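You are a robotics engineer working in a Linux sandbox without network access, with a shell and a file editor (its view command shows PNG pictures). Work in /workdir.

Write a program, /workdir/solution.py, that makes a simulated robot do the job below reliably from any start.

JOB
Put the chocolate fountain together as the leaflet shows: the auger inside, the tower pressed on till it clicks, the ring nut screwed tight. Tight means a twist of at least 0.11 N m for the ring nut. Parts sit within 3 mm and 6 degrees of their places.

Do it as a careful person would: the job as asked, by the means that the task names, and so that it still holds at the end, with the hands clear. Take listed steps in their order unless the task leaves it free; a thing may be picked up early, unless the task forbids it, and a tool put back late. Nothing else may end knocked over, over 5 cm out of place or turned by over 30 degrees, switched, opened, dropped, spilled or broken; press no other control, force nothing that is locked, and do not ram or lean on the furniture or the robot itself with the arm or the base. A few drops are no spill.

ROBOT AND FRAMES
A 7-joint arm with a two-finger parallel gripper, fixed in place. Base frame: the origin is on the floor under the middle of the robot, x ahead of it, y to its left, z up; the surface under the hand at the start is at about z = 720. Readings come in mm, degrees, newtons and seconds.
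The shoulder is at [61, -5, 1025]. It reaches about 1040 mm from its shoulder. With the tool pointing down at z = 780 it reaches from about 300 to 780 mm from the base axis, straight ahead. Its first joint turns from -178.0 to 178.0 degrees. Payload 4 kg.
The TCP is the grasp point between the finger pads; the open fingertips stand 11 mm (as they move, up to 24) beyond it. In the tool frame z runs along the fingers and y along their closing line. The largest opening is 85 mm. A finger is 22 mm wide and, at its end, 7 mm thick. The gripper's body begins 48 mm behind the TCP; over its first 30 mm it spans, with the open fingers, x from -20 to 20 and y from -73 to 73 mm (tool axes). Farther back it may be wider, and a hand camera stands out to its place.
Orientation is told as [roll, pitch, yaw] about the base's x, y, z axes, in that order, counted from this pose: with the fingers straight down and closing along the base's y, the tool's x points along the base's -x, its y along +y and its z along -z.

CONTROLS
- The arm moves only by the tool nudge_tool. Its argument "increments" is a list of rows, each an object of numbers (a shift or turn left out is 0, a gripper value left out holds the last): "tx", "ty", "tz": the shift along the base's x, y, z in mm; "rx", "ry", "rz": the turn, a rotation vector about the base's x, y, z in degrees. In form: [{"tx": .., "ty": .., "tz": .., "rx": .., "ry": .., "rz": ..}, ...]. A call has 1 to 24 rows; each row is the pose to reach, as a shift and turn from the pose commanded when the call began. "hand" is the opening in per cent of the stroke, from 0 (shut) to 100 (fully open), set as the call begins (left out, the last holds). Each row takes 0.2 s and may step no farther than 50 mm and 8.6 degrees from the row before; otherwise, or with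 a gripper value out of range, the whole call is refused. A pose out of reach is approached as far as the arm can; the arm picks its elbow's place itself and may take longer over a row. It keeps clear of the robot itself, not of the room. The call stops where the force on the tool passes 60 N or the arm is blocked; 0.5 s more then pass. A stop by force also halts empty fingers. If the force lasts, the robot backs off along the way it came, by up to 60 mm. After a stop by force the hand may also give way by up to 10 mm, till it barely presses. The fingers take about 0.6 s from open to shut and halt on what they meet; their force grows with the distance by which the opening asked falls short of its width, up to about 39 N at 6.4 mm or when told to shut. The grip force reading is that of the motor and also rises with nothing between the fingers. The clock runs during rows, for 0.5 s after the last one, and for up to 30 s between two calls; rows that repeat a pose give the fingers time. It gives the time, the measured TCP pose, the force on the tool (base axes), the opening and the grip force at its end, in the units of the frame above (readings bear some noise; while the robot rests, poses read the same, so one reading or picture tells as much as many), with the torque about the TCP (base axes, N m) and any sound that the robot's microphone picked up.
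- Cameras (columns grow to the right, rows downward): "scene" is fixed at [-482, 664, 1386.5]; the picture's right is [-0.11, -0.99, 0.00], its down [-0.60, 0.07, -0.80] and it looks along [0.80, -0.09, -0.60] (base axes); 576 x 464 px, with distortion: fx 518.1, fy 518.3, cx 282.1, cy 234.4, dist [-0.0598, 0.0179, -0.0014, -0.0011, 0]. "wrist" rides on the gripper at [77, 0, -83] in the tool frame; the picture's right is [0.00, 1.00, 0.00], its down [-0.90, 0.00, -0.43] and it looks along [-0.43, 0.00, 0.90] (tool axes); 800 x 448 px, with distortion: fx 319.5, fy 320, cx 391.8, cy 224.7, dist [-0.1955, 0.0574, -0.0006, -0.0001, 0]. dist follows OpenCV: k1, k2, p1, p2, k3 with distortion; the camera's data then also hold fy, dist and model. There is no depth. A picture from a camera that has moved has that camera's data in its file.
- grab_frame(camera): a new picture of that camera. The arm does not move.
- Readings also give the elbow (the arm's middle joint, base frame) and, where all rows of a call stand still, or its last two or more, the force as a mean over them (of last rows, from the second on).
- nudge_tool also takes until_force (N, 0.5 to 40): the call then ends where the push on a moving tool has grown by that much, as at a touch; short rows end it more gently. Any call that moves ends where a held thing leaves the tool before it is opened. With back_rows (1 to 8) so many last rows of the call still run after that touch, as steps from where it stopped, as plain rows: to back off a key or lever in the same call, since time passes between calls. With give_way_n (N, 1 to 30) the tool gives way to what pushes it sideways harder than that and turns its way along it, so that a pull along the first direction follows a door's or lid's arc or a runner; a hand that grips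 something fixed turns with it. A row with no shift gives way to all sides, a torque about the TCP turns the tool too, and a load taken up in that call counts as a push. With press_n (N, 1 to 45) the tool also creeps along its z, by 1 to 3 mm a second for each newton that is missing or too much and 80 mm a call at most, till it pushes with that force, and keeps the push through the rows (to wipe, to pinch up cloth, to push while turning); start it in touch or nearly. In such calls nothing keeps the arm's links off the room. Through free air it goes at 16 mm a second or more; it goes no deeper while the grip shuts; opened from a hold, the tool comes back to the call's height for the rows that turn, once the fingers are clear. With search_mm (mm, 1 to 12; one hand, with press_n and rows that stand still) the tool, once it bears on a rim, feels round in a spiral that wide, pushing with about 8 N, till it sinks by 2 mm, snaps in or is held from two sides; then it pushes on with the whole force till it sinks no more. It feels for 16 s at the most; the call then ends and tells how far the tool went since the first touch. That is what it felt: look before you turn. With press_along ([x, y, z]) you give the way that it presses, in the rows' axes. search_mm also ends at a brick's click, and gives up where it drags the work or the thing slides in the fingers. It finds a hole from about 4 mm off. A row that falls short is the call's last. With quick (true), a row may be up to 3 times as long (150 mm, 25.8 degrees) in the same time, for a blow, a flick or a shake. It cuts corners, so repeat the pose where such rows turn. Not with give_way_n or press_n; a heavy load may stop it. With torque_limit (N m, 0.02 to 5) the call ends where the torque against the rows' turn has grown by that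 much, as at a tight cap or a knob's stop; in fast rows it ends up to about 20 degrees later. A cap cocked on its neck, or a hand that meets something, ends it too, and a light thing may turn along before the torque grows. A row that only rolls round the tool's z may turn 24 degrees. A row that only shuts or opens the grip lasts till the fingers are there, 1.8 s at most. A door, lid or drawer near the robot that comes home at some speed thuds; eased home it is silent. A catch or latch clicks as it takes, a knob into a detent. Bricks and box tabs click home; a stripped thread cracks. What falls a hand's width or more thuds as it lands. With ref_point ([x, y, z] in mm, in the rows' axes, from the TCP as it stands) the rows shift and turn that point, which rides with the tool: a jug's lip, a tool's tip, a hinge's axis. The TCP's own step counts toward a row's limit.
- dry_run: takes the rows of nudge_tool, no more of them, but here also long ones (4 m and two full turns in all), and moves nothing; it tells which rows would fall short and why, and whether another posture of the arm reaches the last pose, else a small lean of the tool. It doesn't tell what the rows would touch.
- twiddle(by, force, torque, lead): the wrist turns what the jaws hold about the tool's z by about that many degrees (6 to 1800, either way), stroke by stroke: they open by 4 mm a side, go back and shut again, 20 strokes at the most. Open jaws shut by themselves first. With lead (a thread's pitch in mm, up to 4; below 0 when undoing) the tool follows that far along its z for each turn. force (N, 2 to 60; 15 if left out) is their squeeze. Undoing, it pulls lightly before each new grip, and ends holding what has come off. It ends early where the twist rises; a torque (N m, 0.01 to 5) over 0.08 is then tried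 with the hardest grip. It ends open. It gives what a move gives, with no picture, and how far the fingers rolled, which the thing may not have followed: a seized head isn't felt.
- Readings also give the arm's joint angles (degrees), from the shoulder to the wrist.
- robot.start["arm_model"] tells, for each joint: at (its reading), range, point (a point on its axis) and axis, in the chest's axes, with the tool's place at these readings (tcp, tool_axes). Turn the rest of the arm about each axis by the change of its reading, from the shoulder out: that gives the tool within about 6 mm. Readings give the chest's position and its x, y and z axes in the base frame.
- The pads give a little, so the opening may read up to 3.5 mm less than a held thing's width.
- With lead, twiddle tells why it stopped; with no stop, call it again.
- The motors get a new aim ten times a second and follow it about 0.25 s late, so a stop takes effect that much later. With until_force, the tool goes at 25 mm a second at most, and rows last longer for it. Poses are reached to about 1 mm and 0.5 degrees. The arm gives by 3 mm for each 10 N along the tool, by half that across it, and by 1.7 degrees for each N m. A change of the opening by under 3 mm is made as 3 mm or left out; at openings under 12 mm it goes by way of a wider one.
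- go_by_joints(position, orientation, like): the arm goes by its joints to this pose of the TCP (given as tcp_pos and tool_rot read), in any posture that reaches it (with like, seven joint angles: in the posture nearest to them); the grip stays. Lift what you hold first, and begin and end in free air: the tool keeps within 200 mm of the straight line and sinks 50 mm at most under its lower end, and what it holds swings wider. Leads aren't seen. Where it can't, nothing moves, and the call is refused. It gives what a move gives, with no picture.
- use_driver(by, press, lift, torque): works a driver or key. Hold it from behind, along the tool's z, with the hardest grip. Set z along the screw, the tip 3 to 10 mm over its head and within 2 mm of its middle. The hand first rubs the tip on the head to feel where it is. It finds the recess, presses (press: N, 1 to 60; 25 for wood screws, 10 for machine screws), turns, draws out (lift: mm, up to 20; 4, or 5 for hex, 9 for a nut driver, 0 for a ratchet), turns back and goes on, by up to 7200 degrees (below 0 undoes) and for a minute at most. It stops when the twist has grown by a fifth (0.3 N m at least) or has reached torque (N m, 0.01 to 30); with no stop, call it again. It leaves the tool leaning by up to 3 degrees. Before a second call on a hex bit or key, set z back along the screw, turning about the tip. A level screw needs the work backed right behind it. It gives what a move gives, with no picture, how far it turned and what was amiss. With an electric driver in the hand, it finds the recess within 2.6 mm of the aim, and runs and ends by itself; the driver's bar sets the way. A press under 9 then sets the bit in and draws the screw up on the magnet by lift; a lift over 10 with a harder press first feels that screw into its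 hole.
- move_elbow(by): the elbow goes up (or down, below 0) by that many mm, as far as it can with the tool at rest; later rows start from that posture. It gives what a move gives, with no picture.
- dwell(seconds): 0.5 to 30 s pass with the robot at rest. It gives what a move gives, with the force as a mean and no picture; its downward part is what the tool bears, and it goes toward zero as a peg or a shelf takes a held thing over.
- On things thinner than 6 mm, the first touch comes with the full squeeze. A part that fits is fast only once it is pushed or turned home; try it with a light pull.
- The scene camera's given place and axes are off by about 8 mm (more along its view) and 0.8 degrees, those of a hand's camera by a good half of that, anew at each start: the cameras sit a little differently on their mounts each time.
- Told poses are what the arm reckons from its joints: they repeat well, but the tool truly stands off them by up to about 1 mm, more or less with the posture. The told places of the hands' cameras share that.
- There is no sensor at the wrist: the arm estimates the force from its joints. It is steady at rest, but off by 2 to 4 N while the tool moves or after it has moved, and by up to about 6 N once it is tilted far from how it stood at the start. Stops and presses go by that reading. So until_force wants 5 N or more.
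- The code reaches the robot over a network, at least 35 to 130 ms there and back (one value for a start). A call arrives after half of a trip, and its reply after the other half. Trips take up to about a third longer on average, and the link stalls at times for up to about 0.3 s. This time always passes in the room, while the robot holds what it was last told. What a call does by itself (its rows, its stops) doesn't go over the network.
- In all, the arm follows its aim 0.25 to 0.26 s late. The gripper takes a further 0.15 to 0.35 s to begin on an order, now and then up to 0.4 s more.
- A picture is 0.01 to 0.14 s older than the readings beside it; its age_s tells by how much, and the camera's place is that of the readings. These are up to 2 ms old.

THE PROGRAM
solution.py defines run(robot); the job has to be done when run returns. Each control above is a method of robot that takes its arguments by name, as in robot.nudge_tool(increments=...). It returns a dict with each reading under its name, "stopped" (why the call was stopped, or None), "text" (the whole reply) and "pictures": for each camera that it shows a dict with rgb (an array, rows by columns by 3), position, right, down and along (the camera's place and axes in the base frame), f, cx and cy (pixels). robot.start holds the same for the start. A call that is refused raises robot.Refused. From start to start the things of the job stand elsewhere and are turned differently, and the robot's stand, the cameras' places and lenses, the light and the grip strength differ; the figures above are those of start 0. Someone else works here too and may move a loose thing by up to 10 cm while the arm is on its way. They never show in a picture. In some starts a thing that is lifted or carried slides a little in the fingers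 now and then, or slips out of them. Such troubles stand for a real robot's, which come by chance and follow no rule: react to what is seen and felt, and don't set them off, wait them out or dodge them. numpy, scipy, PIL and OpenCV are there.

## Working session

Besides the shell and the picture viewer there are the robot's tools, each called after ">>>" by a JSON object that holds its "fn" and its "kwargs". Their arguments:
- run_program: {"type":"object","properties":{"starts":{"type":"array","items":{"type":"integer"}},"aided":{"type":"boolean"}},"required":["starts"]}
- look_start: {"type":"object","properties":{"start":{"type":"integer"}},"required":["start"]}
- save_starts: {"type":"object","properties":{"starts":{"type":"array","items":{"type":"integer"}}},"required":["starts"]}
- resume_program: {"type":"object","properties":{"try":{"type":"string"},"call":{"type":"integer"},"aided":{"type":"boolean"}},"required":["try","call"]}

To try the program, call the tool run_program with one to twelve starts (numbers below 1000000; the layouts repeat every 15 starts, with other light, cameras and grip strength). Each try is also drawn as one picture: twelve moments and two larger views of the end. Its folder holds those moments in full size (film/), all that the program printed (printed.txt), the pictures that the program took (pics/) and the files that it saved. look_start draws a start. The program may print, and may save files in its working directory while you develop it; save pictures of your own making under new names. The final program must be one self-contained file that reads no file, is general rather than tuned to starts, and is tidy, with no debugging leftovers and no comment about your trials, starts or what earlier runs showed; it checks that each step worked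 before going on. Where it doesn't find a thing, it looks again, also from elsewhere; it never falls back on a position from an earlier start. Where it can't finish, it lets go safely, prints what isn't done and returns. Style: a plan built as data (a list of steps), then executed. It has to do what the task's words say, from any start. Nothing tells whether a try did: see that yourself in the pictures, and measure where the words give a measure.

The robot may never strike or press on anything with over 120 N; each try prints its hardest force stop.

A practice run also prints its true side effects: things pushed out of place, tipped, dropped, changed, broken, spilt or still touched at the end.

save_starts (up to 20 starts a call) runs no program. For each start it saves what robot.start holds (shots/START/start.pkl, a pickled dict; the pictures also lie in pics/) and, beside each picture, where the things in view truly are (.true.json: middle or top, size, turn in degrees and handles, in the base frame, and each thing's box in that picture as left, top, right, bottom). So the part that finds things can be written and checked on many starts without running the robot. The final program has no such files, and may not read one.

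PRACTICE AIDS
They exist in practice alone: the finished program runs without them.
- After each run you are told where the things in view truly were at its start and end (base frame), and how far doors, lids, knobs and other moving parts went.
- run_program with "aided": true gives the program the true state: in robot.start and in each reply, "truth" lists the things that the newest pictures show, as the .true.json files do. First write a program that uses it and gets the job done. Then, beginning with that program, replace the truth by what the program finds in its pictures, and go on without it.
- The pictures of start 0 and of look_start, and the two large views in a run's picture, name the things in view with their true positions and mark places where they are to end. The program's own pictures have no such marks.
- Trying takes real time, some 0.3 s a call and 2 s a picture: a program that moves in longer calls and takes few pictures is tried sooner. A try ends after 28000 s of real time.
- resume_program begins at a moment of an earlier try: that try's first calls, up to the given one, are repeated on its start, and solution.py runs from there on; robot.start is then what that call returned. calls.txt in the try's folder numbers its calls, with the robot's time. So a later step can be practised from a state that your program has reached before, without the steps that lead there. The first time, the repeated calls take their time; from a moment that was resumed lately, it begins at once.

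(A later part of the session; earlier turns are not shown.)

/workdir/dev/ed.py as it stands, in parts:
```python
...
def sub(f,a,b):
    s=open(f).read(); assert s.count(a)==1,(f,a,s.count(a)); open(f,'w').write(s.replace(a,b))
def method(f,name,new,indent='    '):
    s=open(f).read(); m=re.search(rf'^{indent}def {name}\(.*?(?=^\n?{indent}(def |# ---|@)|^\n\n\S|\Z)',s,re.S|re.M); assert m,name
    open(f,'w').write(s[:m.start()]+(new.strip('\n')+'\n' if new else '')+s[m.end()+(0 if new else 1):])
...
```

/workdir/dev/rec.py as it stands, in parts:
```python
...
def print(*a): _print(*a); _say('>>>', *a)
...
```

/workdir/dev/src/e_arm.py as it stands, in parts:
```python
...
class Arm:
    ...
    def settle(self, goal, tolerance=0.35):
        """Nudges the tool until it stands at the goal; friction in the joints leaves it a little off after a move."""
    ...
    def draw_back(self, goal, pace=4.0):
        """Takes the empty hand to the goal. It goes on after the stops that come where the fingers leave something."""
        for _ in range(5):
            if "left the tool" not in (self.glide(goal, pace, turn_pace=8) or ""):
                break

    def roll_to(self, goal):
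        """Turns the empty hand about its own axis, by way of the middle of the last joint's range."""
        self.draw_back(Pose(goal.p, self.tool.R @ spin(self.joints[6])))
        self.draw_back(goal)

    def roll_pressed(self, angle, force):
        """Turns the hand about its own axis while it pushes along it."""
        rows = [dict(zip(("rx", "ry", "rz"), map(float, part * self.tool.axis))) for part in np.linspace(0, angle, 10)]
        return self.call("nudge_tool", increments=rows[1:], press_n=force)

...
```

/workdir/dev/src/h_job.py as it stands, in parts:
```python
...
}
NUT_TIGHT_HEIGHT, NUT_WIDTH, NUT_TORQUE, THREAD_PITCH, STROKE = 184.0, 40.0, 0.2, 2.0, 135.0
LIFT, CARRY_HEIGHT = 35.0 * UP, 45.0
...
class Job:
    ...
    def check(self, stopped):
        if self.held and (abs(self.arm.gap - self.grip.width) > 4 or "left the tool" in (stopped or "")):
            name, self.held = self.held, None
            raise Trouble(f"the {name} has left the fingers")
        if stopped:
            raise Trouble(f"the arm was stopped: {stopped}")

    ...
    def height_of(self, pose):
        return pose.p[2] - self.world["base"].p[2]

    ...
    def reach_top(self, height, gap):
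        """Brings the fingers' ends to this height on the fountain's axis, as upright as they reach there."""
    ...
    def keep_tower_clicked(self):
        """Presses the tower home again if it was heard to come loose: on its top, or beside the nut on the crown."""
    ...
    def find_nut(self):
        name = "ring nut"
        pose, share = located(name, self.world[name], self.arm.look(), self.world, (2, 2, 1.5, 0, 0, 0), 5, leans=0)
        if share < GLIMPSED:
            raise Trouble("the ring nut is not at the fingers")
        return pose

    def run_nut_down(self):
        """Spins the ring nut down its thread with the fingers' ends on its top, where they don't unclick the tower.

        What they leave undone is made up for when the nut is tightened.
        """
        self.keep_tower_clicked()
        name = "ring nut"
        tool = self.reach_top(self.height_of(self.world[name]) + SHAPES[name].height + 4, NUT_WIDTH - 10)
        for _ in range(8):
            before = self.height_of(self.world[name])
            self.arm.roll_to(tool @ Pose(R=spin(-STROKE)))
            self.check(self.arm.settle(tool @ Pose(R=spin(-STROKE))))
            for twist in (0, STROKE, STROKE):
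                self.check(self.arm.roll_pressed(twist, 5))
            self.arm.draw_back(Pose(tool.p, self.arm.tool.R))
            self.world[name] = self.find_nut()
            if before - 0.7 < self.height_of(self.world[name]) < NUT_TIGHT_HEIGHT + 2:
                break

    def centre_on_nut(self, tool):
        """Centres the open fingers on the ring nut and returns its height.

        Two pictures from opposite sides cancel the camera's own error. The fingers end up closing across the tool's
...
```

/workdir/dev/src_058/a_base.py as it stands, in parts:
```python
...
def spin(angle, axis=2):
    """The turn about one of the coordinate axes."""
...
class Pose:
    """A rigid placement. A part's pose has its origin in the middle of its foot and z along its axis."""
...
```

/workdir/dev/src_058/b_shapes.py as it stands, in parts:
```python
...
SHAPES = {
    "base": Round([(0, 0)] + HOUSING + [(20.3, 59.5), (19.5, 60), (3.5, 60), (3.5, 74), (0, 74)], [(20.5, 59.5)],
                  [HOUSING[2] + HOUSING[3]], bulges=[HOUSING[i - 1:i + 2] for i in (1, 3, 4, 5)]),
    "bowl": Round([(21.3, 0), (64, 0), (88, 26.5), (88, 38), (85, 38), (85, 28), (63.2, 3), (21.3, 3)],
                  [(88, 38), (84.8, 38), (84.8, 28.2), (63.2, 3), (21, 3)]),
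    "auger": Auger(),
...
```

```bash
cd /workdir && python3 - <<'EOF'
import pickle,glob
for run in ('070','068'):
    log,S=pickle.load(open(glob.glob(f'runs/{run}_*')[0]+'/snaps.pkl','rb'))
    print(run,'base',S[1]['world']['base'][0].round(1),S[1]['truth']['ring nut']['centre'])
    for i,(n,kw,r) in enumerate(log[:26]):
        if n=='nudge_tool' and i>5: print(i,kw.get('press_n'),len(kw['increments']),r['time'],r['tcp_pos'],r['ft_force'],r['tool_rot'],r.get('heard'))
EOF
grep TRIAL runs/070_*/log.txt runs/071_*/log.txt | cut -d']' -f2- | cut -c1-120
```

```text
070 base [323.3 631.7 727.7] [322.0, 633.0, 927.0]
7 None 5 820.4 [323.2, 632.1, 966.7] [0.4, 1.0, 1.6] [0.1, 0.0, -112.6] None
8 None 1 821.2 [323.2, 632.1, 966.5] [0.1, 1.5, 1.5] [0.1, 0.0, -113.1] None
9 None 17 825.4 [323.3, 630.8, 967.3] [0.6, 0.9, 1.1] [0.0, -0.2, 22.5] None
10 None 1 826.2 [323.4, 631.8, 967.3] [-0.1, 1.0, 0.9] [0.1, -0.2, 22.4] None
11 5 9 828.6 [323.5, 631.9, 961.1] [-1.3, 0.8, 4.9] [0.2, -0.3, 21.9] None
12 5 9 832.8 [322.4, 631.4, 960.7] [-1.4, 0.5, 4.9] [-0.3, 0.4, -113.2] pop
13 5 9 836.9 [323.3, 631.4, 961.5] [0.3, 0.3, 5.4] [-0.1, -0.4, 111.8] None
14 None 2 838.6 [323.2, 632.3, 965.5] [-1.0, 1.2, -0.2] [-0.2, -0.3, 112.0] None
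17 None 17 844.2 [323.1, 631.6, 966.5] [1.0, 0.9, 1.6] [0.1, 0.4, -115.2] None
18 None 18 848.5 [323.2, 631.8, 967.2] [0.1, 1.1, 0.6] [-0.1, -0.2, 22.3] None
19 5 9 851.0 [323.5, 631.6, 961.2] [1.8, 1.5, 5.2] [0.0, -0.3, 22.2] None
20 5 9 855.1 [323.9, 631.1, 962.5] [-0.1, -0.9, 5.8] [-0.1, 0.3, -112.6] None
21 5 9 859.2 [322.4, 632.9, 962.6] [-1.2, 0.9, 6.8] [-0.2, -0.3, 112.2] None
22 None 2 860.2 [324.5, 630.5, 963.0] [-0.2, 1.8, 1.4] [0.1, 0.0, 112.2] None
25 None 17 865.7 [323.9, 631.9, 966.8] [0.3, 0.8, 1.8] [-0.2, -0.2, -115.1] None
068 base [323.4 632.  727.5] [322.0, 633.0, 926.0]
7 None 5 820.5 [322.8, 632.2, 966.8] [0.4, 1.1, 2.5] [0.2, 0.0, -112.8] None
8 None 1 821.3 [324.1, 632.0, 966.8] [0.1, 1.4, 1.4] [0.2, 0.0, -112.8] None
9 None 1 822.1 [322.9, 632.2, 966.6] [-0.1, 1.5, 0.9] [-0.3, -0.2, -112.3] None
10 None 1 822.9 [323.4, 631.9, 967.0] [-0.3, 1.3, 0.6] [0.2, 0.0, -112.8] None
11 None 1 823.7 [323.6, 631.7, 966.7] [-0.4, 1.4, 0.4] [0.2, -0.1, -112.8] None
12 None 17 827.7 [323.6, 632.5, 967.4] [0.3, 1.2, 0.8] [0.1, 0.1, 22.3] None
13 None 1 828.5 [323.1, 631.3, 965.9] [0.3, 0.2, -0.2] [0.0, 0.1, 22.1] None
14 None 1 829.4 [323.0, 632.5, 966.8] [0.4, 0.9, 2.2] [-0.2, -0.3, 22.7] None
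15 None 1 830.2 [323.7, 632.5, 967.6] [-1.0, 1.5, 2.0] [0.1, 0.1, 22.1] None
16 None 1 831.0 [323.8, 631.3, 966.4] [-1.9, 1.9, 1.0] [0.1, 0.1, 22.1] None
17 None 1 831.8 [322.8, 632.5, 966.2] [-0.2, 1.8, 1.2] [0.1, 0.1, 22.7] None
18 5 9 834.2 [323.6, 632.2, 961.5] [0.4, 2.4, 4.2] [0.1, 0.1, 22.6] None
19 5 9 838.3 [323.3, 632.3, 960.7] [-0.7, 0.7, 6.0] [-0.3, -0.1, -112.5] None
20 5 9 842.4 [323.0, 631.6, 960.1] [-0.9, -0.6, 6.1] [0.2, 0.0, 112.6] None
21 None 2 843.5 [323.0, 632.3, 965.0] [-0.7, 1.5, 0.2] [0.1, 0.0, 112.8] None
24 None 17 849.0 [323.4, 632.3, 967.6] [0.4, 2.1, 0.3] [-0.1, -0.2, -114.6] None
25 None 18 853.2 [323.4, 632.1, 964.4] [0.5, 2.0, -1.4] [0.0, 0.1, 22.3] None
 TRIAL 0 0 [ 0.2 -0.1 -0.3] True True the twist at the wri 2.0 J7 -0.4 -8.3
 TRIAL -85 0 [-0.3 -0.6 -0.3] True True the twist at the wri 2.0 J7 82.5 81.2
 TRIAL 0 0 [-0.9 -0.1  0.4] True True  40.0 J7 -0.1 -39.3
 TRIAL -85 0 [0.5 0.4 0.3] True True the twist at the wri 1.0 J7 82.2 81.5
 TRIAL 0 0 [ 0.3 -0.2  0.3] True True the twist at the wri 0.0 J7 -0.7 -1.0
 TRIAL -85 0 [-0.3 -0.3 -1. ] True True it has come off its  0.0 J7 82.7 83.4
 TRIAL 0 0 [-0.1 -0.1  0. ] True True the twist at the wri 0.0 J7 -0.5 -0.6
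 TRIAL -85 0 [-0.1  0.2 -0.1] True True it has come off its  0.0 J7 82.4 83.1
 TRIAL 0 0 [-0.1  0.1  0.2] True False  40.0 J7 -0.4 -39.4
 TRIAL -85 0 [-0.1 -0.6  0.1] True True the twist at the wri 1.0 J7 83.1 82.0
 TRIAL 0 0 [ 0.2 -0.1  0.1] True True the twist at the wri 0.0 J7 -0.9 -1.1
 TRIAL -85 0 [ 0.2  0.2 -0.7] True True the twist at the wri 0.0 J7 82.1 82.6
 TRIAL 0 0 [-0.1  0.   0.1] True True the twist at the wri 2.0 J7 -0.4 -3.9
 TRIAL -85 0 [ 0.  -0.2 -0.1] True True the twist at the wri 2.0 J7 74.0 69.1
 TRIAL 0 0 [-0.3 -0.6  0.5] True True the twist at the wri 1.0 J7 -1.5 -3.5
 TRIAL -85 0 [-0.2 -0.1  0.1] True True  40.0 J7 73.7 38.5
 TRIAL 0 0 [-0.2  0.  -0.2] True True the twist at the wri 1.0 J7 -1.7 -3.4
 TRIAL -85 0 [-0.7  0.2  0.2] True True  40.0 J7 73.8 38.3
 TRIAL 0 0 [ 0.1 -0.1 -0.2] True True the twist at the wri 1.0 J7 -1.7 -3.9
 TRIAL -85 0 [0.2 0.1 0.2] True True the twist at the wri 0.0 J7 73.7 73.0
 TRIAL 0 0 [-0.1 -0.2 -0.1] True True the twist at the wri 1.0 J7 -2.0 -7.6
 TRIAL -85 0 [-0.9 -0.8  0.5] True True the twist at the wri 1.0 J7 73.2 71.5
 TRIAL 0 0 [0.1 0.7 1.1] True True the twist at the wri 0.0 J7 -2.2 -3.0
 TRIAL -85 0 [-0.4  0.2  0.4] True True the twist at the wri 0.0 J7 73.2 72.8
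```

```bash
cd /workdir && python3 - <<'EOF'
exec(open('dev/ed.py').read())
method(H,'run_nut_down','''
    def run_nut_down(self):
        """Spins the ring nut down its thread, till it sinks no more, with the fingers' ends on its top.

        That is easier on the tower than a grip from the sides. What is left undone is made up for by the tightening.
        """
        name, tool = "ring nut", None
        for _ in range(9):
            before = self.height_of(self.world[name])
            if not (tool and self.arm.tower_clicked):
                self.keep_tower_clicked()
                tool = self.reach_top(before + SHAPES[name].height + 4, NUT_WIDTH - 10)
            start = tool @ Pose(R=spin(-HALF_STROKE))
            self.arm.roll_to(start)
            self.check(self.arm.settle(start, 0.7))
            for twist in (0, HALF_STROKE, HALF_STROKE):
                self.check(self.arm.roll_pressed(twist, 5))
            self.arm.draw_back(Pose(tool.p, self.arm.tool.R))
            self.world[name] = self.find_nut()
            if before - 0.7 < self.height_of(self.world[name]) < NUT_TIGHT_HEIGHT + 2:
                break
''')
sub(H,'THREAD_PITCH, STROKE =','THREAD_PITCH, HALF_STROKE =')
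EOF
sh dev/mk.sh && sed -n '/def find_nut/,/def withdraw/p' dev/src/h_job.py && head -30 dev/src/a_base.py
```

```text
2050 solution.py
    def find_nut(self):
        name = "ring nut"
        pose, share = located(name, self.world[name], self.arm.look(), self.world, (2, 2, 1.5, 0, 0, 0), 5, leans=0)
        if share < GLIMPSED:
            raise Trouble("the ring nut is not at the fingers")
        return pose

    def run_nut_down(self):
        """Spins the ring nut down its thread, till it sinks no more, with the fingers' ends on its top.

        That is easier on the tower than a grip from the sides. What is left undone is made up for by the tightening.
        """
        name, tool = "ring nut", None
        for _ in range(9):
            before = self.height_of(self.world[name])
            if not (tool and self.arm.tower_clicked):
                self.keep_tower_clicked()
                tool = self.reach_top(before + SHAPES[name].height + 4, NUT_WIDTH - 10)
            start = tool @ Pose(R=spin(-HALF_STROKE))
            self.arm.roll_to(start)
            self.check(self.arm.settle(start, 0.7))
            for twist in (0, HALF_STROKE, HALF_STROKE):
                self.check(self.arm.roll_pressed(twist, 5))
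            self.arm.draw_back(Pose(tool.p, self.arm.tool.R))
            self.world[name] = self.find_nut()
            if before - 0.7 < self.height_of(self.world[name]) < NUT_TIGHT_HEIGHT + 2:
                break

    def centre_on_nut(self, tool):
        """Centres the open fingers on the ring nut and returns its height.

        Two pictures from opposite sides cancel the camera's own error. The fingers end up closing across the tool's
        lean, so that their pads stand upright like the nut's sides.
        """
        places = []
        for twist in (85, -85):
            self.arm.roll_to(tool @ Pose(R=spin(twist)))
            places.append(self.find_nut().p)
        self.world["ring nut"] = nut = Pose(np.mean(places, axis=0))
        centred = Pose(nut.at(15) - (fingertip(NUT_WIDTH) - 5) * tool.axis, tool.R)
        self.arm.draw_back(centred)
        self.check(self.arm.settle(centred, 0.3))
        return self.height_of(nut)

    def tighten_nut(self):
        """Screws the ring nut down till the twist has risen, and checks that it sits low enough for that.

        A push aside unclicks the tower, so the fingers are centred and shut gently. A loose tower still lets the
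        nut run down, but turns with it at the end.
        """
        self.keep_tower_clicked()
        tool, stopped = self.reach_top(NUT_TIGHT_HEIGHT + 15, NUT_WIDTH + 10), ""
        for _ in range(10):
            left = self.centre_on_nut(tool) - NUT_TIGHT_HEIGHT
            if "torque" in stopped or (left < 0.4 and not self.arm.tower_clicked):
                break
            for gap in (NUT_WIDTH + 3, NUT_WIDTH - 0.4):
                self.arm.set_gap(gap)
            angle = float(np.clip(left / THREAD_PITCH * 360 + 120, 60, 300))
            stopped = self.arm.call("twiddle", by=angle, force=2, torque=NUT_TORQUE, lead=THREAD_PITCH) or ""
            if self.arm.gap < NUT_WIDTH + 8:
                self.arm.set_gap(NUT_WIDTH + 12)
        self.arm.draw_back(backed_off(self.arm.tool, 30))
        if not self.arm.tower_clicked:
            raise Trouble("the tower has come loose")
        if "torque" not in stopped or left > 1:
            raise Trouble("the ring nut is not tight yet")

    def withdraw(self):
"""Assembles the chocolate fountain: bowl, auger, tower, three tiers, crown and ring nut.

Every part is a body of revolution. Its outline is fitted to the edges in the wrist camera's pictures,
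on the table, in the fingers and on the fountain. Lengths are in mm, angles in degrees, forces in N.
"""
import re
from contextlib import suppress
from copy import copy
from dataclasses import dataclass, replace
from functools import lru_cache, partial
from itertools import islice, product, takewhile
from operator import attrgetter

import cv2
import numpy as np
from scipy.spatial import ConvexHull
from scipy.spatial.transform import Rotation


class Trouble(Exception):
    """A step did not go as planned."""


# ---------------------------------------------------------------- geometry

EX, _, UP = np.eye(3)


def unit(v):
    return v / (np.linalg.norm(v, axis=-1, keepdims=True) + 1e-12)
```

>>> {"fn": "run_program", "kwargs": {"starts": [2010,2011,2012,2013,2014,2015,2016,2017,2018,2019,2020,2021], "aided": true}}

```text
start 2010: the program ran to its end; ended at 821 s after 464 calls; force stops 0; side effects: none; picture: runs/072_start2010/film.png
truly, at the start (base frame, mm): crown middle [2.0, 691.0, 731.0], turned 21.0 degrees; fountain bowl middle [177.0, 778.0, 745.0], turned -45.0 degrees; auger middle [460.0, 559.0, 787.0], turned -45.0 degrees; large tier middle [421.0, 392.0, 739.0], turned -45.0 degrees; medium tier middle [145.0, 626.0, 739.0], turned -45.0 degrees; small tier middle [265.0, 455.0, 739.0], turned 13.0 degrees; fountain tower middle [544.0, 439.0, 748.0], turned 160.0 degrees; ring nut middle [331.0, 328.0, 734.0], turned -134.0 degrees
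truly, at the end (base frame, mm): crown middle [322.0, 633.0, 912.0], turned -70.0 degrees; fountain bowl middle [322.0, 634.0, 797.0], turned -80.0 degrees; auger middle [322.0, 634.0, 847.0], turned -30.0 degrees; large tier middle [323.0, 634.0, 833.0], turned -112.0 degrees; medium tier middle [322.0, 633.0, 859.0], turned -122.0 degrees; small tier middle [323.0, 634.0, 885.0], turned 15.0 degrees; fountain tower middle [322.0, 634.0, 854.0], turned -165.0 degrees; ring nut middle [322.0, 634.0, 921.0], turned -130.0 degrees; fountain base middle [322.0, 633.0, 763.0], turned -45.0 degrees; chocolate fountain kit board middle [290.0, 601.0, 730.0], turned -45.0 degrees; chocolate fountain leaflet middle [437.0, 834.0, 853.0], turned -44.0 degrees
The fountain is put together.

start 2011: the program ran to its end; ended at 1066 s after 558 calls; force stops 0; side effects: none; picture: runs/072_start2011/film.png
truly, at the start (base frame, mm): crown middle [440.0, 479.0, 731.0], turned 151.0 degrees; fountain bowl middle [625.0, 425.0, 745.0], turned -90.0 degrees; auger middle [670.0, 70.0, 787.0], turned -90.0 degrees; large tier middle [468.0, -52.0, 739.0], turned -83.0 degrees; medium tier middle [495.0, 340.0, 739.0], turned -90.0 degrees; small tier middle [451.0, 143.0, 739.0], turned -25.0 degrees; fountain tower middle [677.0, -75.0, 748.0], turned 3.0 degrees; ring nut middle [738.0, 179.0, 735.0], turned -97.0 degrees; chocolate fountain kit board middle [580.0, 220.0, 730.0], turned -90.0 degrees
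truly, at the end (base frame, mm): crown middle [625.0, 220.0, 912.0], turned 123.0 degrees; fountain bowl middle [625.0, 220.0, 797.0], turned -78.0 degrees; auger middle [625.0, 220.0, 847.0], turned -80.0 degrees; large tier middle [625.0, 220.0, 834.0], turned -23.0 degrees; medium tier middle [625.0, 220.0, 860.0], turned -70.0 degrees; small tier middle [625.0, 220.0, 886.0], turned -65.0 degrees; fountain tower middle [625.0, 220.0, 854.0], turned -164.0 degrees; ring nut middle [625.0, 220.0, 921.0], turned 63.0 degrees; fountain base middle [625.0, 220.0, 763.0], turned -90.0 degrees; chocolate fountain kit board middle [580.0, 220.0, 730.0], turned -90.0 degrees
put the bowl on the base: the bowl is no longer where it was
slide the small tier down the tower: the small tier is not to be seen
The fountain is put together.

start 2012: the program ran to its end; ended at 856 s after 474 calls; force stops 0; side effects: none; picture: runs/072_start2012/film.png
truly, at the start (base frame, mm): crown middle [426.0, 480.0, 725.0], turned 155.0 degrees; fountain bowl middle [575.0, 325.0, 745.0], turned -90.0 degrees; auger middle [620.0, -30.0, 787.0], turned -91.0 degrees; large tier middle [429.0, -167.0, 739.0], turned 44.0 degrees; medium tier middle [445.0, 240.0, 739.0], turned -90.0 degrees; small tier middle [426.0, 47.0, 739.0], turned -173.0 degrees; fountain tower middle [590.0, -77.0, 748.0], turned 95.0 degrees; ring nut middle [688.0, -244.0, 731.0], turned -43.0 degrees; fountain base middle [575.0, 120.0, 763.0], turned -90.0 degrees; chocolate fountain kit board middle [530.0, 120.0, 730.0], turned -90.0 degrees
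truly, at the end (base frame, mm): crown middle [575.0, 120.0, 912.0], turned 115.0 degrees; fountain bowl middle [576.0, 120.0, 797.0], turned -134.0 degrees; auger middle [575.0, 120.0, 847.0], turned -82.0 degrees; large tier middle [574.0, 121.0, 833.0], turned 104.0 degrees; medium tier middle [575.0, 120.0, 859.0], turned -86.0 degrees; small tier middle [575.0, 120.0, 885.0], turned -143.0 degrees; fountain tower middle [575.0, 120.0, 854.0], turned -169.0 degrees; ring nut middle [575.0, 120.0, 921.0], turned -65.0 degrees; fountain base middle [575.0, 120.0, 763.0], turned -90.0 degrees; chocolate fountain kit board middle [530.0, 120.0, 730.0], turned -90.0 degrees
put the bowl on the base: the bowl is no longer where it was
The fountain is put together.

start 2013: the program ran to its end; ended at 871 s after 507 calls; force stops 0; side effects: none; picture: runs/072_start2013/film.png
truly, at the start (base frame, mm): crown middle [-5.0, 730.0, 731.0], turned -94.0 degrees; fountain bowl middle [142.0, 813.0, 745.0], turned -45.0 degrees; auger middle [424.0, 594.0, 787.0], turned -45.0 degrees; large tier middle [445.0, 405.0, 739.0], turned -161.0 degrees; medium tier middle [110.0, 661.0, 739.0], turned -45.0 degrees; small tier middle [269.0, 452.0, 739.0], turned 110.0 degrees; fountain tower middle [507.0, 563.0, 748.0], turned -55.0 degrees; ring nut middle [385.0, 529.0, 737.0], turned 75.0 degrees; chocolate fountain kit board middle [255.0, 636.0, 730.0], turned -45.0 degrees; fountain base middle [287.0, 668.0, 763.0], turned -45.0 degrees
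truly, at the end (base frame, mm): crown middle [286.0, 670.0, 912.0], turned -141.0 degrees; fountain bowl middle [286.0, 668.0, 797.0], turned -51.0 degrees; auger middle [286.0, 668.0, 847.0], turned -30.0 degrees; large tier middle [286.0, 669.0, 833.0], turned -36.0 degrees; medium tier middle [287.0, 670.0, 859.0], turned -60.0 degrees; small tier middle [286.0, 670.0, 885.0], turned -15.0 degrees; fountain tower middle [286.0, 669.0, 854.0], turned -69.0 degrees; ring nut middle [286.0, 669.0, 921.0], turned 43.0 degrees; fountain base middle [286.0, 669.0, 763.0], turned -45.0 degrees; chocolate fountain kit board middle [255.0, 637.0, 730.0], turned -45.0 degrees
put the crown on: the crown has left the fingers
The fountain is put together.

start 2014: the program ran to its end; ended at 1141 s after 616 calls; force stops 0; side effects: none; picture: runs/072_start2014/film.png
truly, at the start (base frame, mm): crown middle [496.0, 509.0, 729.0], turned 110.0 degrees; fountain bowl middle [675.0, 375.0, 745.0], turned -90.0 degrees; auger middle [720.0, 20.0, 787.0], turned -89.0 degrees; large tier middle [526.0, -158.0, 738.0], turned -73.0 degrees; medium tier middle [545.0, 290.0, 739.0], turned -90.0 degrees; small tier middle [497.0, 129.0, 739.0], turned -67.0 degrees; fountain tower middle [768.0, 10.0, 747.0], turned 112.0 degrees; ring nut middle [735.0, -126.0, 737.0], turned 90.0 degrees; chocolate fountain kit board middle [630.0, 170.0, 730.0], turned -90.0 degrees; fountain base middle [675.0, 170.0, 763.0], turned -90.0 degrees
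truly, at the end (base frame, mm): crown middle [675.0, 171.0, 912.0], turned -20.0 degrees; fountain bowl middle [675.0, 170.0, 797.0], turned -124.0 degrees; auger middle [675.0, 170.0, 847.0], turned -71.0 degrees; large tier middle [675.0, 171.0, 833.0], turned -83.0 degrees; medium tier middle [674.0, 171.0, 859.0], turned 171.0 degrees; small tier middle [674.0, 171.0, 885.0], turned -167.0 degrees; fountain tower middle [675.0, 170.0, 854.0], turned -14.0 degrees; ring nut middle [675.0, 170.0, 921.0], turned 23.0 degrees; fountain base middle [675.0, 170.0, 763.0], turned -90.0 degrees; chocolate fountain kit board middle [630.0, 170.0, 730.0], turned -90.0 degrees
press the tower on over the auger: the tower has left the fingers
put the crown on: the crown has left the fingers
The fountain is put together.

start 2015: the program ran to its end; ended at 778 s after 453 calls; force stops 0; side effects: none; picture: runs/072_start2015/film.png
truly, at the start (base frame, mm): crown middle [436.0, 473.0, 731.0], turned -171.0 degrees; fountain bowl middle [621.0, 379.0, 745.0], turned -13.0 degrees; auger middle [620.0, 20.0, 787.0], turned -90.0 degrees; large tier middle [408.0, -83.0, 739.0], turned -85.0 degrees; medium tier middle [445.0, 290.0, 739.0], turned -90.0 degrees; small tier middle [436.0, 97.0, 739.0], turned -21.0 degrees; fountain tower middle [556.0, -118.0, 748.0], turned 9.0 degrees; ring nut middle [590.0, -30.0, 737.0], turned 169.0 degrees
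truly, at the end (base frame, mm): crown middle [576.0, 171.0, 912.0], turned 158.0 degrees; fountain bowl middle [576.0, 171.0, 797.0], turned -56.0 degrees; auger middle [575.0, 170.0, 847.0], turned -70.0 degrees; large tier middle [576.0, 170.0, 834.0], turned -85.0 degrees; medium tier middle [575.0, 170.0, 860.0], turned -90.0 degrees; small tier middle [576.0, 170.0, 886.0], turned 9.0 degrees; fountain tower middle [575.0, 170.0, 854.0], turned -67.0 degrees; ring nut middle [575.0, 170.0, 921.0], turned 142.0 degrees; fountain base middle [575.0, 170.0, 763.0], turned -90.0 degrees; chocolate fountain kit board middle [530.0, 170.0, 730.0], turned -90.0 degrees
The fountain is put together.

start 2016: the program ran to its end; ended at 973 s after 529 calls; force stops 0; side effects: none; picture: runs/072_start2016/film.png
truly, at the start (base frame, mm): crown middle [17.0, 585.0, 731.0], turned 138.0 degrees; fountain bowl middle [177.0, 636.0, 745.0], turned -45.0 degrees; auger middle [460.0, 417.0, 787.0], turned -45.0 degrees; large tier middle [397.0, 282.0, 739.0], turned -175.0 degrees; medium tier middle [145.0, 484.0, 739.0], turned -45.0 degrees; small tier middle [212.0, 356.0, 739.0], turned -114.0 degrees; fountain tower middle [607.0, 215.0, 742.0], turned -142.0 degrees; ring nut middle [623.0, 331.0, 735.0], turned 146.0 degrees; fountain base middle [322.0, 491.0, 763.0], turned -45.0 degrees; chocolate fountain kit board middle [290.0, 460.0, 730.0], turned -45.0 degrees
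truly, at the end (base frame, mm): crown middle [322.0, 492.0, 912.0], turned 110.0 degrees; fountain bowl middle [322.0, 492.0, 797.0], turned -79.0 degrees; auger middle [322.0, 492.0, 847.0], turned -32.0 degrees; large tier middle [322.0, 492.0, 834.0], turned -170.0 degrees; medium tier middle [321.0, 492.0, 860.0], turned -70.0 degrees; small tier middle [321.0, 492.0, 886.0], turned -149.0 degrees; fountain tower middle [322.0, 492.0, 854.0], turned 163.0 degrees; ring nut middle [322.0, 492.0, 921.0], turned 169.0 degrees; fountain base middle [322.0, 492.0, 763.0], turned -45.0 degrees; chocolate fountain kit board middle [290.0, 460.0, 730.0], turned -45.0 degrees
slide the small tier down the tower: the small tier is not to be seen
The fountain is put together.

start 2017: the program ran to its end; ended at 981 s after 528 calls; force stops 0; side effects: none; picture: runs/072_start2017/film.png
truly, at the start (base frame, mm): crown middle [59.0, 618.0, 729.0], turned 78.0 degrees; fountain bowl middle [283.0, 672.0, 745.0], turned -45.0 degrees; auger middle [566.0, 452.0, 787.0], turned -45.0 degrees; large tier middle [554.0, 283.0, 739.0], turned -133.0 degrees; medium tier middle [251.0, 520.0, 739.0], turned -45.0 degrees; small tier middle [391.0, 353.0, 739.0], turned -35.0 degrees; fountain tower middle [656.0, 504.0, 742.0], turned 47.0 degrees; ring nut middle [313.0, 405.0, 737.0], turned -53.0 degrees
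truly, at the end (base frame, mm): crown middle [427.0, 528.0, 912.0], turned 2.0 degrees; fountain bowl middle [428.0, 528.0, 797.0], turned -69.0 degrees; auger middle [428.0, 527.0, 847.0], turned -20.0 degrees; large tier middle [428.0, 527.0, 834.0], turned -179.0 degrees; medium tier middle [427.0, 528.0, 860.0], turned -90.0 degrees; small tier middle [428.0, 528.0, 886.0], turned 10.0 degrees; fountain tower middle [428.0, 527.0, 854.0], turned -49.0 degrees; ring nut middle [428.0, 527.0, 921.0], turned -103.0 degrees; fountain base middle [428.0, 527.0, 763.0], turned -45.0 degrees; chocolate fountain kit board middle [396.0, 495.0, 730.0], turned -45.0 degrees
slide the large tier down the tower: the large tier has left the fingers
The fountain is put together.

start 2018: the program ran to its end; ended at 859 s after 489 calls; force stops 0; side effects: none; picture: runs/072_start2018/film.png
truly, at the start (base frame, mm): crown middle [372.0, 481.0, 729.0], turned -162.0 degrees; fountain bowl middle [616.0, 360.0, 745.0], turned -174.0 degrees; auger middle [620.0, 20.0, 787.0], turned -90.0 degrees; large tier middle [463.0, -101.0, 739.0], turned -177.0 degrees; medium tier middle [445.0, 290.0, 739.0], turned -90.0 degrees; small tier middle [402.0, 127.0, 739.0], turned 48.0 degrees; fountain tower middle [596.0, -62.0, 747.0], turned -56.0 degrees; ring nut middle [691.0, 12.0, 735.0], turned 159.0 degrees; fountain base middle [575.0, 170.0, 763.0], turned -90.0 degrees; chocolate fountain kit board middle [530.0, 170.0, 730.0], turned -90.0 degrees
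truly, at the end (base frame, mm): crown middle [576.0, 170.0, 912.0], turned -12.0 degrees; fountain bowl middle [576.0, 170.0, 797.0], turned 146.0 degrees; auger middle [575.0, 170.0, 847.0], turned -70.0 degrees; large tier middle [576.0, 170.0, 833.0], turned 115.0 degrees; medium tier middle [576.0, 171.0, 859.0], turned 151.0 degrees; small tier middle [576.0, 170.0, 885.0], turned -41.0 degrees; fountain tower middle [576.0, 170.0, 854.0], turned 5.0 degrees; ring nut middle [576.0, 170.0, 921.0], turned 15.0 degrees; fountain base middle [575.0, 170.0, 763.0], turned -90.0 degrees; chocolate fountain kit board middle [530.0, 170.0, 730.0], turned -90.0 degrees
The fountain is put together.

start 2019: the program ran to its end; ended at 861 s after 501 calls; force stops 0; side effects: none; picture: runs/072_start2019/film.png
truly, at the start (base frame, mm): crown middle [86.0, 605.0, 731.0], turned 155.0 degrees; fountain bowl middle [248.0, 636.0, 745.0], turned -45.0 degrees; auger middle [530.0, 417.0, 787.0], turned -45.0 degrees; large tier middle [475.0, 204.0, 739.0], turned 12.0 degrees; medium tier middle [216.0, 484.0, 739.0], turned -45.0 degrees; small tier middle [371.0, 322.0, 739.0], turned -45.0 degrees; fountain tower middle [630.0, 376.0, 748.0], turned -54.0 degrees; ring nut middle [239.0, 375.0, 737.0], turned -68.0 degrees; fountain base middle [393.0, 491.0, 763.0], turned -45.0 degrees; chocolate fountain kit board middle [361.0, 460.0, 730.0], turned -45.0 degrees
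truly, at the end (base frame, mm): crown middle [392.0, 492.0, 912.0], turned 112.0 degrees; fountain bowl middle [393.0, 492.0, 797.0], turned -79.0 degrees; auger middle [393.0, 492.0, 847.0], turned -34.0 degrees; large tier middle [394.0, 492.0, 834.0], turned 7.0 degrees; medium tier middle [393.0, 493.0, 860.0], turned -88.0 degrees; small tier middle [393.0, 493.0, 886.0], turned -79.0 degrees; fountain tower middle [393.0, 492.0, 854.0], turned 155.0 degrees; ring nut middle [393.0, 492.0, 921.0], turned -178.0 degrees; fountain base middle [393.0, 492.0, 763.0], turned -45.0 degrees; chocolate fountain kit board middle [361.0, 460.0, 730.0], turned -45.0 degrees
The fountain is put together.

start 2020: the program ran to its end; ended at 829 s after 480 calls; force stops 0; side effects: none; picture: runs/072_start2020/film.png
truly, at the start (base frame, mm): crown middle [453.0, 503.0, 731.0], turned -62.0 degrees; fountain bowl middle [625.0, 425.0, 745.0], turned -90.0 degrees; auger middle [670.0, 70.0, 787.0], turned -90.0 degrees; large tier middle [479.0, -91.0, 738.0], turned -137.0 degrees; medium tier middle [495.0, 340.0, 739.0], turned -90.0 degrees; small tier middle [444.0, 150.0, 739.0], turned 121.0 degrees; fountain tower middle [676.0, 16.0, 748.0], turned 8.0 degrees; ring nut middle [744.0, 197.0, 734.0], turned -96.0 degrees; fountain base middle [625.0, 220.0, 763.0], turned -90.0 degrees; chocolate fountain kit board middle [580.0, 220.0, 730.0], turned -90.0 degrees
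truly, at the end (base frame, mm): crown middle [626.0, 220.0, 912.0], turned -90.0 degrees; fountain bowl middle [625.0, 221.0, 797.0], turned -125.0 degrees; auger middle [626.0, 220.0, 847.0], turned -83.0 degrees; large tier middle [625.0, 220.0, 834.0], turned -87.0 degrees; medium tier middle [626.0, 220.0, 860.0], turned -130.0 degrees; small tier middle [626.0, 220.0, 886.0], turned 160.0 degrees; fountain tower middle [625.0, 220.0, 854.0], turned -165.0 degrees; ring nut middle [625.0, 220.0, 921.0], turned 64.0 degrees; fountain base middle [625.0, 220.0, 763.0], turned -90.0 degrees; chocolate fountain kit board middle [580.0, 220.0, 730.0], turned -90.0 degrees
The fountain is put together.

start 2021: the program ran to its end; ended at 803 s after 488 calls; force stops 0; side effects: none; picture: runs/072_start2021/film.png
truly, at the start (base frame, mm): crown middle [11.0, 728.0, 725.0], turned 15.0 degrees; fountain bowl middle [212.0, 672.0, 745.0], turned -45.0 degrees; auger middle [495.0, 452.0, 787.0], turned -45.0 degrees; large tier middle [444.0, 249.0, 739.0], turned 63.0 degrees; medium tier middle [180.0, 520.0, 739.0], turned -45.0 degrees; small tier middle [336.0, 357.0, 739.0], turned -45.0 degrees; fountain tower middle [546.0, 481.0, 748.0], turned 75.0 degrees; ring nut middle [492.0, 555.0, 735.0], turned 172.0 degrees
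truly, at the end (base frame, mm): crown middle [357.0, 528.0, 912.0], turned -11.0 degrees; fountain bowl middle [358.0, 527.0, 797.0], turned -81.0 degrees; auger middle [358.0, 527.0, 847.0], turned -34.0 degrees; large tier middle [357.0, 528.0, 834.0], turned 57.0 degrees; medium tier middle [357.0, 528.0, 860.0], turned -32.0 degrees; small tier middle [357.0, 528.0, 886.0], turned -72.0 degrees; fountain tower middle [357.0, 527.0, 854.0], turned 138.0 degrees; ring nut middle [357.0, 527.0, 921.0], turned 135.0 degrees; fountain base middle [357.0, 527.0, 763.0], turned -45.0 degrees; chocolate fountain kit board middle [325.0, 495.0, 730.0], turned -45.0 degrees
put the crown on: the crown is no longer where it was
The fountain is put together.
```

```bash
cd /workdir && for d in runs/072_*; do echo "== $d pops $(grep -c 'heard.*pop' $d/log.txt) twiddles $(grep -c 'twiddle heard' $d/log.txt) $(grep 'CPU' $d/log.txt)"; grep -E "pop|twiddle|>>>" $d/log.txt | cut -c1-110; done
```

```text
== runs/072_start2010 pops 2 twiddles 2 [464 p72 821s] CPU 130 s
[357 p58 598s] nudge_tool heard pop |  [322.8, 631.9, 961.3] [1.1, -2.6, 5.8] 30.0 
[375 p60 642s] nudge_tool heard pop |  [323.0, 631.5, 958.9] [-1.1, -2.2, 3.6] 29.7 
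[433 p67 762s] twiddle heard None |  [322.3, 633.6, 944.1] [1.0, 0.2, -0.9] 58.1 60.0
[450 p69 797s] twiddle heard None | the twist at the wrist rose to the torque asked for [322.3, 633.7, 943.1] 
[464 p72 821s] >>> The fountain is put together.
== runs/072_start2011 pops 0 twiddles 1 [558 p96 1066s] CPU 221 s
[61 p13 158s] >>> put the bowl on the base: the bowl is no longer where it was
[346 p56 590s] >>> slide the small tier down the tower: the small tier is not to be seen
[539 p93 1038s] twiddle heard None | the twist at the wrist rose to the torque asked for [624.4, 219.9, 943.0]
[558 p96 1066s] >>> The fountain is put together.
== runs/072_start2012 pops 1 twiddles 1 [474 p77 856s] CPU 124 s
[34 p9 98s] >>> put the bowl on the base: the bowl is no longer where it was
[361 p62 609s] nudge_tool heard pop |  [572.2, 119.4, 948.1] [-1.9, -1.3, -1.6] 39.6 
[455 p74 828s] twiddle heard None | the twist at the wrist rose to the torque asked for [574.3, 120.6, 943.0] 
[474 p77 856s] >>> The fountain is put together.
== runs/072_start2013 pops 1 twiddles 1 [507 p83 871s] CPU 146 s
[328 p55 564s] >>> put the crown on: the crown has left the fingers
[408 p70 673s] nudge_tool heard pop |  [286.1, 669.7, 944.1] [-2.9, -0.9, 0.0] 38.4 
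[488 p80 843s] twiddle heard None | the twist at the wrist rose to the torque asked for [286.3, 669.6, 943.2] 
[507 p83 871s] >>> The fountain is put together.
== runs/072_start2014 pops 0 twiddles 2 [616 p101 1140s] CPU 355 s
[127 p26 266s] >>> press the tower on over the auger: the tower has left the fingers
[428 p72 810s] >>> put the crown on: the crown has left the fingers
[586 p96 1084s] twiddle heard None |  [675.0, 169.9, 942.9] [-1.3, 2.2, -2.0] 58.4 60.0
[598 p98 1115s] twiddle heard None | the twist at the wrist rose to the torque asked for [674.9, 169.6, 942.6]
[616 p101 1140s] >>> The fountain is put together.
== runs/072_start2015 pops 0 twiddles 1 [453 p70 778s] CPU 114 s
[434 p67 751s] twiddle heard None | the twist at the wrist rose to the torque asked for [575.7, 170.3, 943.8] 
[453 p70 778s] >>> The fountain is put together.
== runs/072_start2016 pops 0 twiddles 1 [529 p89 973s] CPU 210 s
[291 p47 498s] >>> slide the small tier down the tower: the small tier is not to be seen
[510 p86 947s] twiddle heard None | the twist at the wrist rose to the torque asked for [321.2, 491.6, 943.9] 
[529 p89 973s] >>> The fountain is put together.
== runs/072_start2017 pops 0 twiddles 1 [528 p85 981s] CPU 240 s
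[187 p31 337s] >>> slide the large tier down the tower: the large tier has left the fingers
[514 p82 957s] twiddle heard None | the twist at the wrist rose to the torque asked for [428.8, 528.1, 942.7] 
[528 p85 981s] >>> The fountain is put together.
== runs/072_start2018 pops 2 twiddles 3 [489 p78 859s] CPU 123 s
[441 p71 767s] nudge_tool heard pop |  [574.7, 168.2, 942.5] [0.5, 0.6, -0.4] 40.3 
[442 p71 773s] twiddle heard snap |  [575.0, 168.5, 942.7] [0.6, -0.1, -0.1] 58.8 60.0
[454 p73 793s] nudge_tool heard pop |  [575.8, 168.5, 943.3] [-0.6, 0.3, 0.0] 40.1 
[455 p73 799s] twiddle heard snap |  [575.7, 168.5, 943.1] [0.2, -1.5, 0.4] 58.8 60.0
[472 p75 834s] twiddle heard None | the twist at the wrist rose to the torque asked for [575.9, 169.1, 943.3] 
[489 p78 859s] >>> The fountain is put together.
== runs/072_start2019 pops 2 twiddles 1 [501 p76 861s] CPU 120 s
[367 p60 599s] nudge_tool heard pop |  [394.5, 491.7, 961.1] [-0.4, -0.5, 4.7] 30.1 
[399 p63 658s] nudge_tool heard pop |  [394.6, 492.8, 959.9] [-0.1, -1.8, 5.5] 30.8 
[482 p73 835s] twiddle heard None | the twist at the wrist rose to the torque asked for [393.4, 492.6, 943.5] 
[501 p76 861s] >>> The fountain is put together.
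== runs/072_start2020 pops 0 twiddles 1 [480 p75 828s] CPU 138 s
[465 p72 804s] twiddle heard None | the twist at the wrist rose to the torque asked for [625.0, 220.5, 943.1] 
[480 p75 828s] >>> The fountain is put together.
== runs/072_start2021 pops 2 twiddles 1 [488 p80 803s] CPU 122 s
[308 p52 477s] >>> put the crown on: the crown is no longer where it was
[400 p68 617s] nudge_tool heard pop |  [358.5, 525.7, 960.3] [-2.3, 0.6, 4.7] 29.9 
[416 p70 659s] nudge_tool heard pop |  [357.5, 525.6, 957.7] [-0.9, -0.7, 4.7] 30.4 
[469 p77 776s] twiddle heard None | the twist at the wrist rose to the torque asked for [356.6, 526.9, 944.0] 
[488 p80 803s] >>> The fountain is put together.
```

```bash
cd /workdir; for s in 2011 2016; do echo == $s; grep -n -B14 -A22 "small tier is not to be seen" runs/072_start$s/log.txt | cut -d- -f2- | cut -c1-170; done
```

```text
== 2011
[291 p48 507s]   SEAT medium tier ('[-0.8 -0.  -0.3] 1.1deg', '0.46') ERR [-1.3 -0.   0.9] tilt 1/0 ERR [-0.5 -0.2  1.7] tilt 0/0
[295 p49 513s] TAKE small tier cost 32 lean 16 open 58 [ 12.  45.   0. 101. -15.  47. 149.]
[300 p50 528s]   close look 0.66 [ 0.6 -0.1 -0. ] 0.7deg ERR [-0.3 -0.2  0.8] tilt 0/0
[306 p51 538s]   grip [ 0.2 -0.3 -0.5] 0.4deg sup 0.62 at [-173.3  -77.6   33.2] tilt 0.3 ERR [-0.3  0.1  1.2] tilt 0/0
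[306 p51 538s]   gap 42.9
[311 p52 547s]   grip [-0.1 -0.5 -0.5] 0.3deg sup 0.63 at [ -1.   -0.4 215.4] tilt 0.4 ERR [-0.6 -0.5  1.1] tilt 0/0
[318 p52 556s]   lower [ -0.2   0.  215.2] -> [  0.3   0.5 175.2] F [-0.7 -1.7  1.3]
[320 p53 557s]   grip [ 0.1  0.1 -0. ] 0.0deg sup 0.57 at [  0.3   0.3 175.5] tilt 0.3 ERR [-0.3 -0.6  1.8] tilt 0/1
[326 p53 566s] nudge_tool heard None | stopped in row 12: TOUCH [625.9, 218.1, 926.3] [0.3, -1.3, 1.7] 42.9 
[326 p53 566s]   lower [ -0.5   0.5 175.9] -> [  0.1   0.4 157.2] F [ 0.3 -1.3  1.7]
[329 p54 569s]   grip [-2.6  0.2 -0.4] 6.3deg sup 0.60 at [  1.1  -1.8 176.7] tilt 6.5 ERR [-0.  -0.2  0.8] tilt 7/7
[336 p55 576s]   grip [-0.4 -0.2  0.1] 0.7deg sup 0.52 at [ -0.6   0.2 175.7] tilt 1.1 ERR [-0.  -0.6  0.2] tilt 1/1
[342 p55 586s]   lower [  0.8  -0.1 175.5] -> [  0.   -0.5 145.9] F [ 0.3 -0.8  2.2]
[346 p56 590s]   SEAT small tier None  ERR [-0.5 -0.5  0.8] tilt 0/0
74:[346 p56 590s] >>> slide the small tier down the tower: the small tier is not to be seen
[395 p70 736s] SEARCHED {'small tier': False}
[398 p71 754s]   SEAT small tier ('[ 0.2 -0.4  0.5] 1.3deg', '0.44') ERR [-1.5 -0.3  2.1] tilt 1/0 ERR [-1.4 -0.1  2.2] tilt 0/0
[401 p72 759s] TAKE crown cost 0 lean 10 open 72.8 [52. 53.  0. 82.  0. 35. -2.]
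[405 p73 766s]   close look 0.77 [-0.8 -0.3 -0. ] 0.4deg ERR [-1.1 -0.5  0.2] tilt 0/0
[415 p74 779s]   grip [ 0.2 -1.3 -0.7] 0.8deg sup 0.72 at [-186.4  259.6   33.6] tilt 0.6 ERR [-1.3 -0.7  1.1] tilt 1/0
[415 p74 779s]   gap 55.7
[421 p75 788s]   grip [-0.4  0.8  0.1] 0.2deg sup 0.64 at [ -0.2   0.  218.7] tilt 0.2 ERR [-1.1 -0.3  0.7] tilt 0/1
[422 p75 791s]   lower [ -0.2   0.  218.7] -> [ -0.4  -0.2 204.3] F [-0.6 -2.5  1.8]
[424 p76 792s]   grip [-0.1 -0.1  0.2] 0.3deg sup 0.63 at [ -0.5  -0.2 204.9] tilt 0.4 ERR [-1.2 -0.3  0.5] tilt 0/1
[426 p76 798s]   lower [ -0.1  -0.2 205.2] -> [  0.5   0.2 182.3] F [-0.7 -1.8  4.2]
[430 p77 803s]   SEAT crown ('[ 0.2 -0.5 -0.7] 1.5deg', '0.64') ERR [-0.7 -0.7  0.8] tilt 2/0 ERR [-0.9 -0.3  1.5] tilt 0/0
[433 p78 807s] TAKE ring nut cost 20 lean 8 open 56 [ -0.  45.   0. 101.  -1.  27.   1.]
[437 p79 814s]   close look 0.83 [ 0.9 -0.1 -0. ] 0.7deg ERR [-1.7 -0.2 -0.9] tilt 0/0
[447 p80 828s]   grip [-0.1  0.2 -1.1] 1.8deg sup 0.63 at [ -47.1 -220.    33. ] tilt 1.5 ERR [-1.8 -0.5  0.1] tilt 1/0
[447 p80 828s]   gap 40.0
[453 p81 838s]   grip [0.3 0.1 0.2] 1.9deg sup 0.60 at [  0.4  -0.3 217.9] tilt 1.9 ERR [-2.  -0.5  0.4] tilt 2/1
[455 p81 841s]   lower [  0.1   0.  218.6] -> [  0.5   0.3 204.1] F [ 0.8 -0.8  1. ]
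[457 p82 842s]   grip [-0.3  0.3  0.1] 0.4deg sup 0.60 at [  0.3  -0.2 204.5] tilt 0.5 ERR [-1.8 -0.5 -0.2] tilt 0/1
[459 p82 847s]   lower [ -0.3  -0.1 205.2] -> [ -0.3  -0.4 190.8] F [ 0.1 -0.8  1.3]
[463 p83 852s]   SEAT ring nut ('[ 0.  -0.2 -0.6] 1.1deg', '0.59') ERR [-0.9 -0.6  0.4] tilt 1/0 ERR [-0.9 -0.6  1. ] tilt 0/0
[478 p85 880s]   nut at [ -0.4   1.1 187.9] lean 0.7 J [  33.1   45.5   28.6   56.4  -20.7   81.8 -122.9] ERR [-0.9  0.7  0.2] tilt 0/0
[486 p86 901s]   nut at [ -0.    1.2 186.3] lean 0.6 J [  33.3   45.4   28.4   56.4  -20.1   81.8 -123.4] ERR [-0.6  0.7 -0.4] tilt 0/0
== 2016
[237 p39 408s] nudge_tool heard None | stopped in row 7: TOUCH [324.0, 492.4, 918.5] [0.2, -1.2, 2.7] 45.1 
[237 p39 408s]   lower [  0.2   0.6 153.6] -> [  0.2   0.7 146.5] F [ 0.2 -1.2  2.7]
[240 p40 410s]   grip [-0.2 -0.4 -0.2] 0.2deg sup 0.60 at [  0.3   0.5 153.3] tilt 0.2 ERR [-1.   0.3  1.2] tilt 0/0
[246 p40 420s]   lower [  0.    0.1 153.2] -> [  0.4  -0.6 120.3] F [ 0.2 -1.2  2.4]
[250 p41 425s]   SEAT medium tier ('[ 0.3 -0.3  1.1] 1.6deg', '0.43') ERR [-1.4  0.5  2.2] tilt 2/0 ERR [-1.3 -0.1  1.6] tilt 0/0
[255 p42 439s] TAKE small tier cost 32 lean 15 open 58 [ 58.  42.   0. 108. -17.  42. 146.]
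[261 p43 455s]   close look 0.66 [0.8 0.7 0. ] 0.2deg ERR [-0.8  0.8  1.2] tilt 0/0
[269 p44 465s]   grip [-0.4 -0.2  0. ] 0.2deg sup 0.63 at [-109.2 -135.    34.2] tilt 0.4 ERR [-0.9  0.1  0.6] tilt 0/0
[269 p44 465s]   gap 42.9
[276 p45 477s]   grip [ 0.1 -0.5 -0.4] 0.2deg sup 0.64 at [ -0.6  -0.5 215.4] tilt 0.3 ERR [-0.9 -0.1  1.3] tilt 0/0
[284 p45 486s]   lower [ -1.    0.1 215.7] -> [ -0.3   0.2 175.2] F [ 0.3 -1.9  1.3]
[286 p46 487s]   grip [-0.   0.3 -0.1] 0.2deg sup 0.60 at [  0.   -0.1 175.1] tilt 0.4 ERR [-1.5  0.1  1.5] tilt 0/1
[287 p46 493s]   lower [  0.   -0.1 175.1] -> [  0.4   0.2 145.7] F [ 0.5 -1.   2.1]
[291 p47 498s]   SEAT small tier None  ERR [-1.2 -0.2  1.9] tilt 0/0
65:[291 p47 498s] >>> slide the small tier down the tower: the small tier is not to be seen
[341 p61 647s] SEARCHED {'small tier': False}
[344 p62 665s]   SEAT small tier ('[0.3 0.8 0.5] 1.7deg', '0.44') ERR [-1.5 -0.8  1.1] tilt 2/0 ERR [-1.5 -1.3  1.1] tilt 0/0
[347 p63 670s] TAKE crown cost 1 lean 10 open 72.8 [94. 51.  0. 88.  0. 31. -5.]
[351 p64 677s]   close look 0.76 [0.7 0.3 0. ] 1.2deg ERR [-0.7 -0.5  1.4] tilt 1/0
[358 p65 687s]   grip [-0.4 -0.9  0.3] 0.6deg sup 0.76 at [-305.1   93.5   34.3] tilt 0.5 ERR [-0.7 -0.2  1.1] tilt 0/0
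[358 p65 687s]   gap 55.6
[364 p66 695s]   grip [-0.5 -0.1  0.2] 0.1deg sup 0.64 at [ -0.5  -0.4 216.9] tilt 0.3 ERR [-0.9 -1.1  0.6] tilt 0/0
[370 p66 702s]   lower [ -0.2   0.6 218.6] -> [  0.6  -0.2 204.1] F [ 0.4 -0.7  0.7]
[372 p67 703s]   grip [ 0.1 -0.   0.3] 0.4deg sup 0.60 at [  0.7  -0.6 204.5] tilt 0.5 ERR [-1.3 -1.   0.3] tilt 0/0
[374 p67 707s] nudge_tool heard None | stopped in row 8: TOUCH [321.8, 491.1, 949.9] [-0.1, -1.9, -0.8] 55.1 
[374 p67 707s]   lower [ -0.   -0.  205.2] -> [  0.5   0.6 198.3] F [-0.1 -1.9 -0.8]
[377 p68 709s]   grip [-1.2 -0.3 -0.4] 6.8deg sup 0.69 at [ -0.5  -1.5 206.8] tilt 6.9 ERR [-1.6 -0.3  0.5] tilt 7/7
[382 p69 713s]   grip [-0.2  0.1  0.1] 0.6deg sup 0.76 at [ -0.5   0.9 205.1] tilt 0.5 ERR [-0.7 -0.7  0.5] tilt 0/0
[388 p69 719s] nudge_tool heard None | stopped in row 6: TOUCH [319.4, 489.6, 951.2] [1.4, 0.1, 0.3] 55.1 
[388 p69 719s]   lower [ -0.8  -0.5 205.8] -> [ -0.2   0.2 200.1] F [1.4 0.1 0.3]
[391 p70 721s]   grip [-0.1  0.4 -0. ] 0.5deg sup 0.76 at [ -0.6   0.3 205.3] tilt 0.6 ERR [-0.8 -1.5 -0.1] tilt 1/0
[397 p70 729s]   lower [ -0.2   0.4 205.1] -> [  0.7  -0.1 180.2] F [ 1.1 -0.3  1.2]
[401 p71 734s]   SEAT crown ('[ 0.7 -0.2 -0.3] 0.8deg', '0.69') ERR [-0.8 -1.1  0.4] tilt 1/0 ERR [-1.4 -0.9  0.6] tilt 0/0
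[404 p72 738s] TAKE ring nut cost 21 lean 5 open 56 [ 29.  66.   0.  49.  -4.  68. -47.]
[408 p73 745s]   close look 0.71 [ 0.3  0.8 -0.1] 1.4deg ERR [-2.2  0.2  0.2] tilt 11/11
[414 p74 755s]   grip [-0.2  0.4 -0.2] 0.6deg sup 0.67 at [ 297.1 -159.9   33.1] tilt 12.2 ERR [-2.2  0.6  0.5] tilt 12/12
[414 p74 755s]   gap 38.9
```

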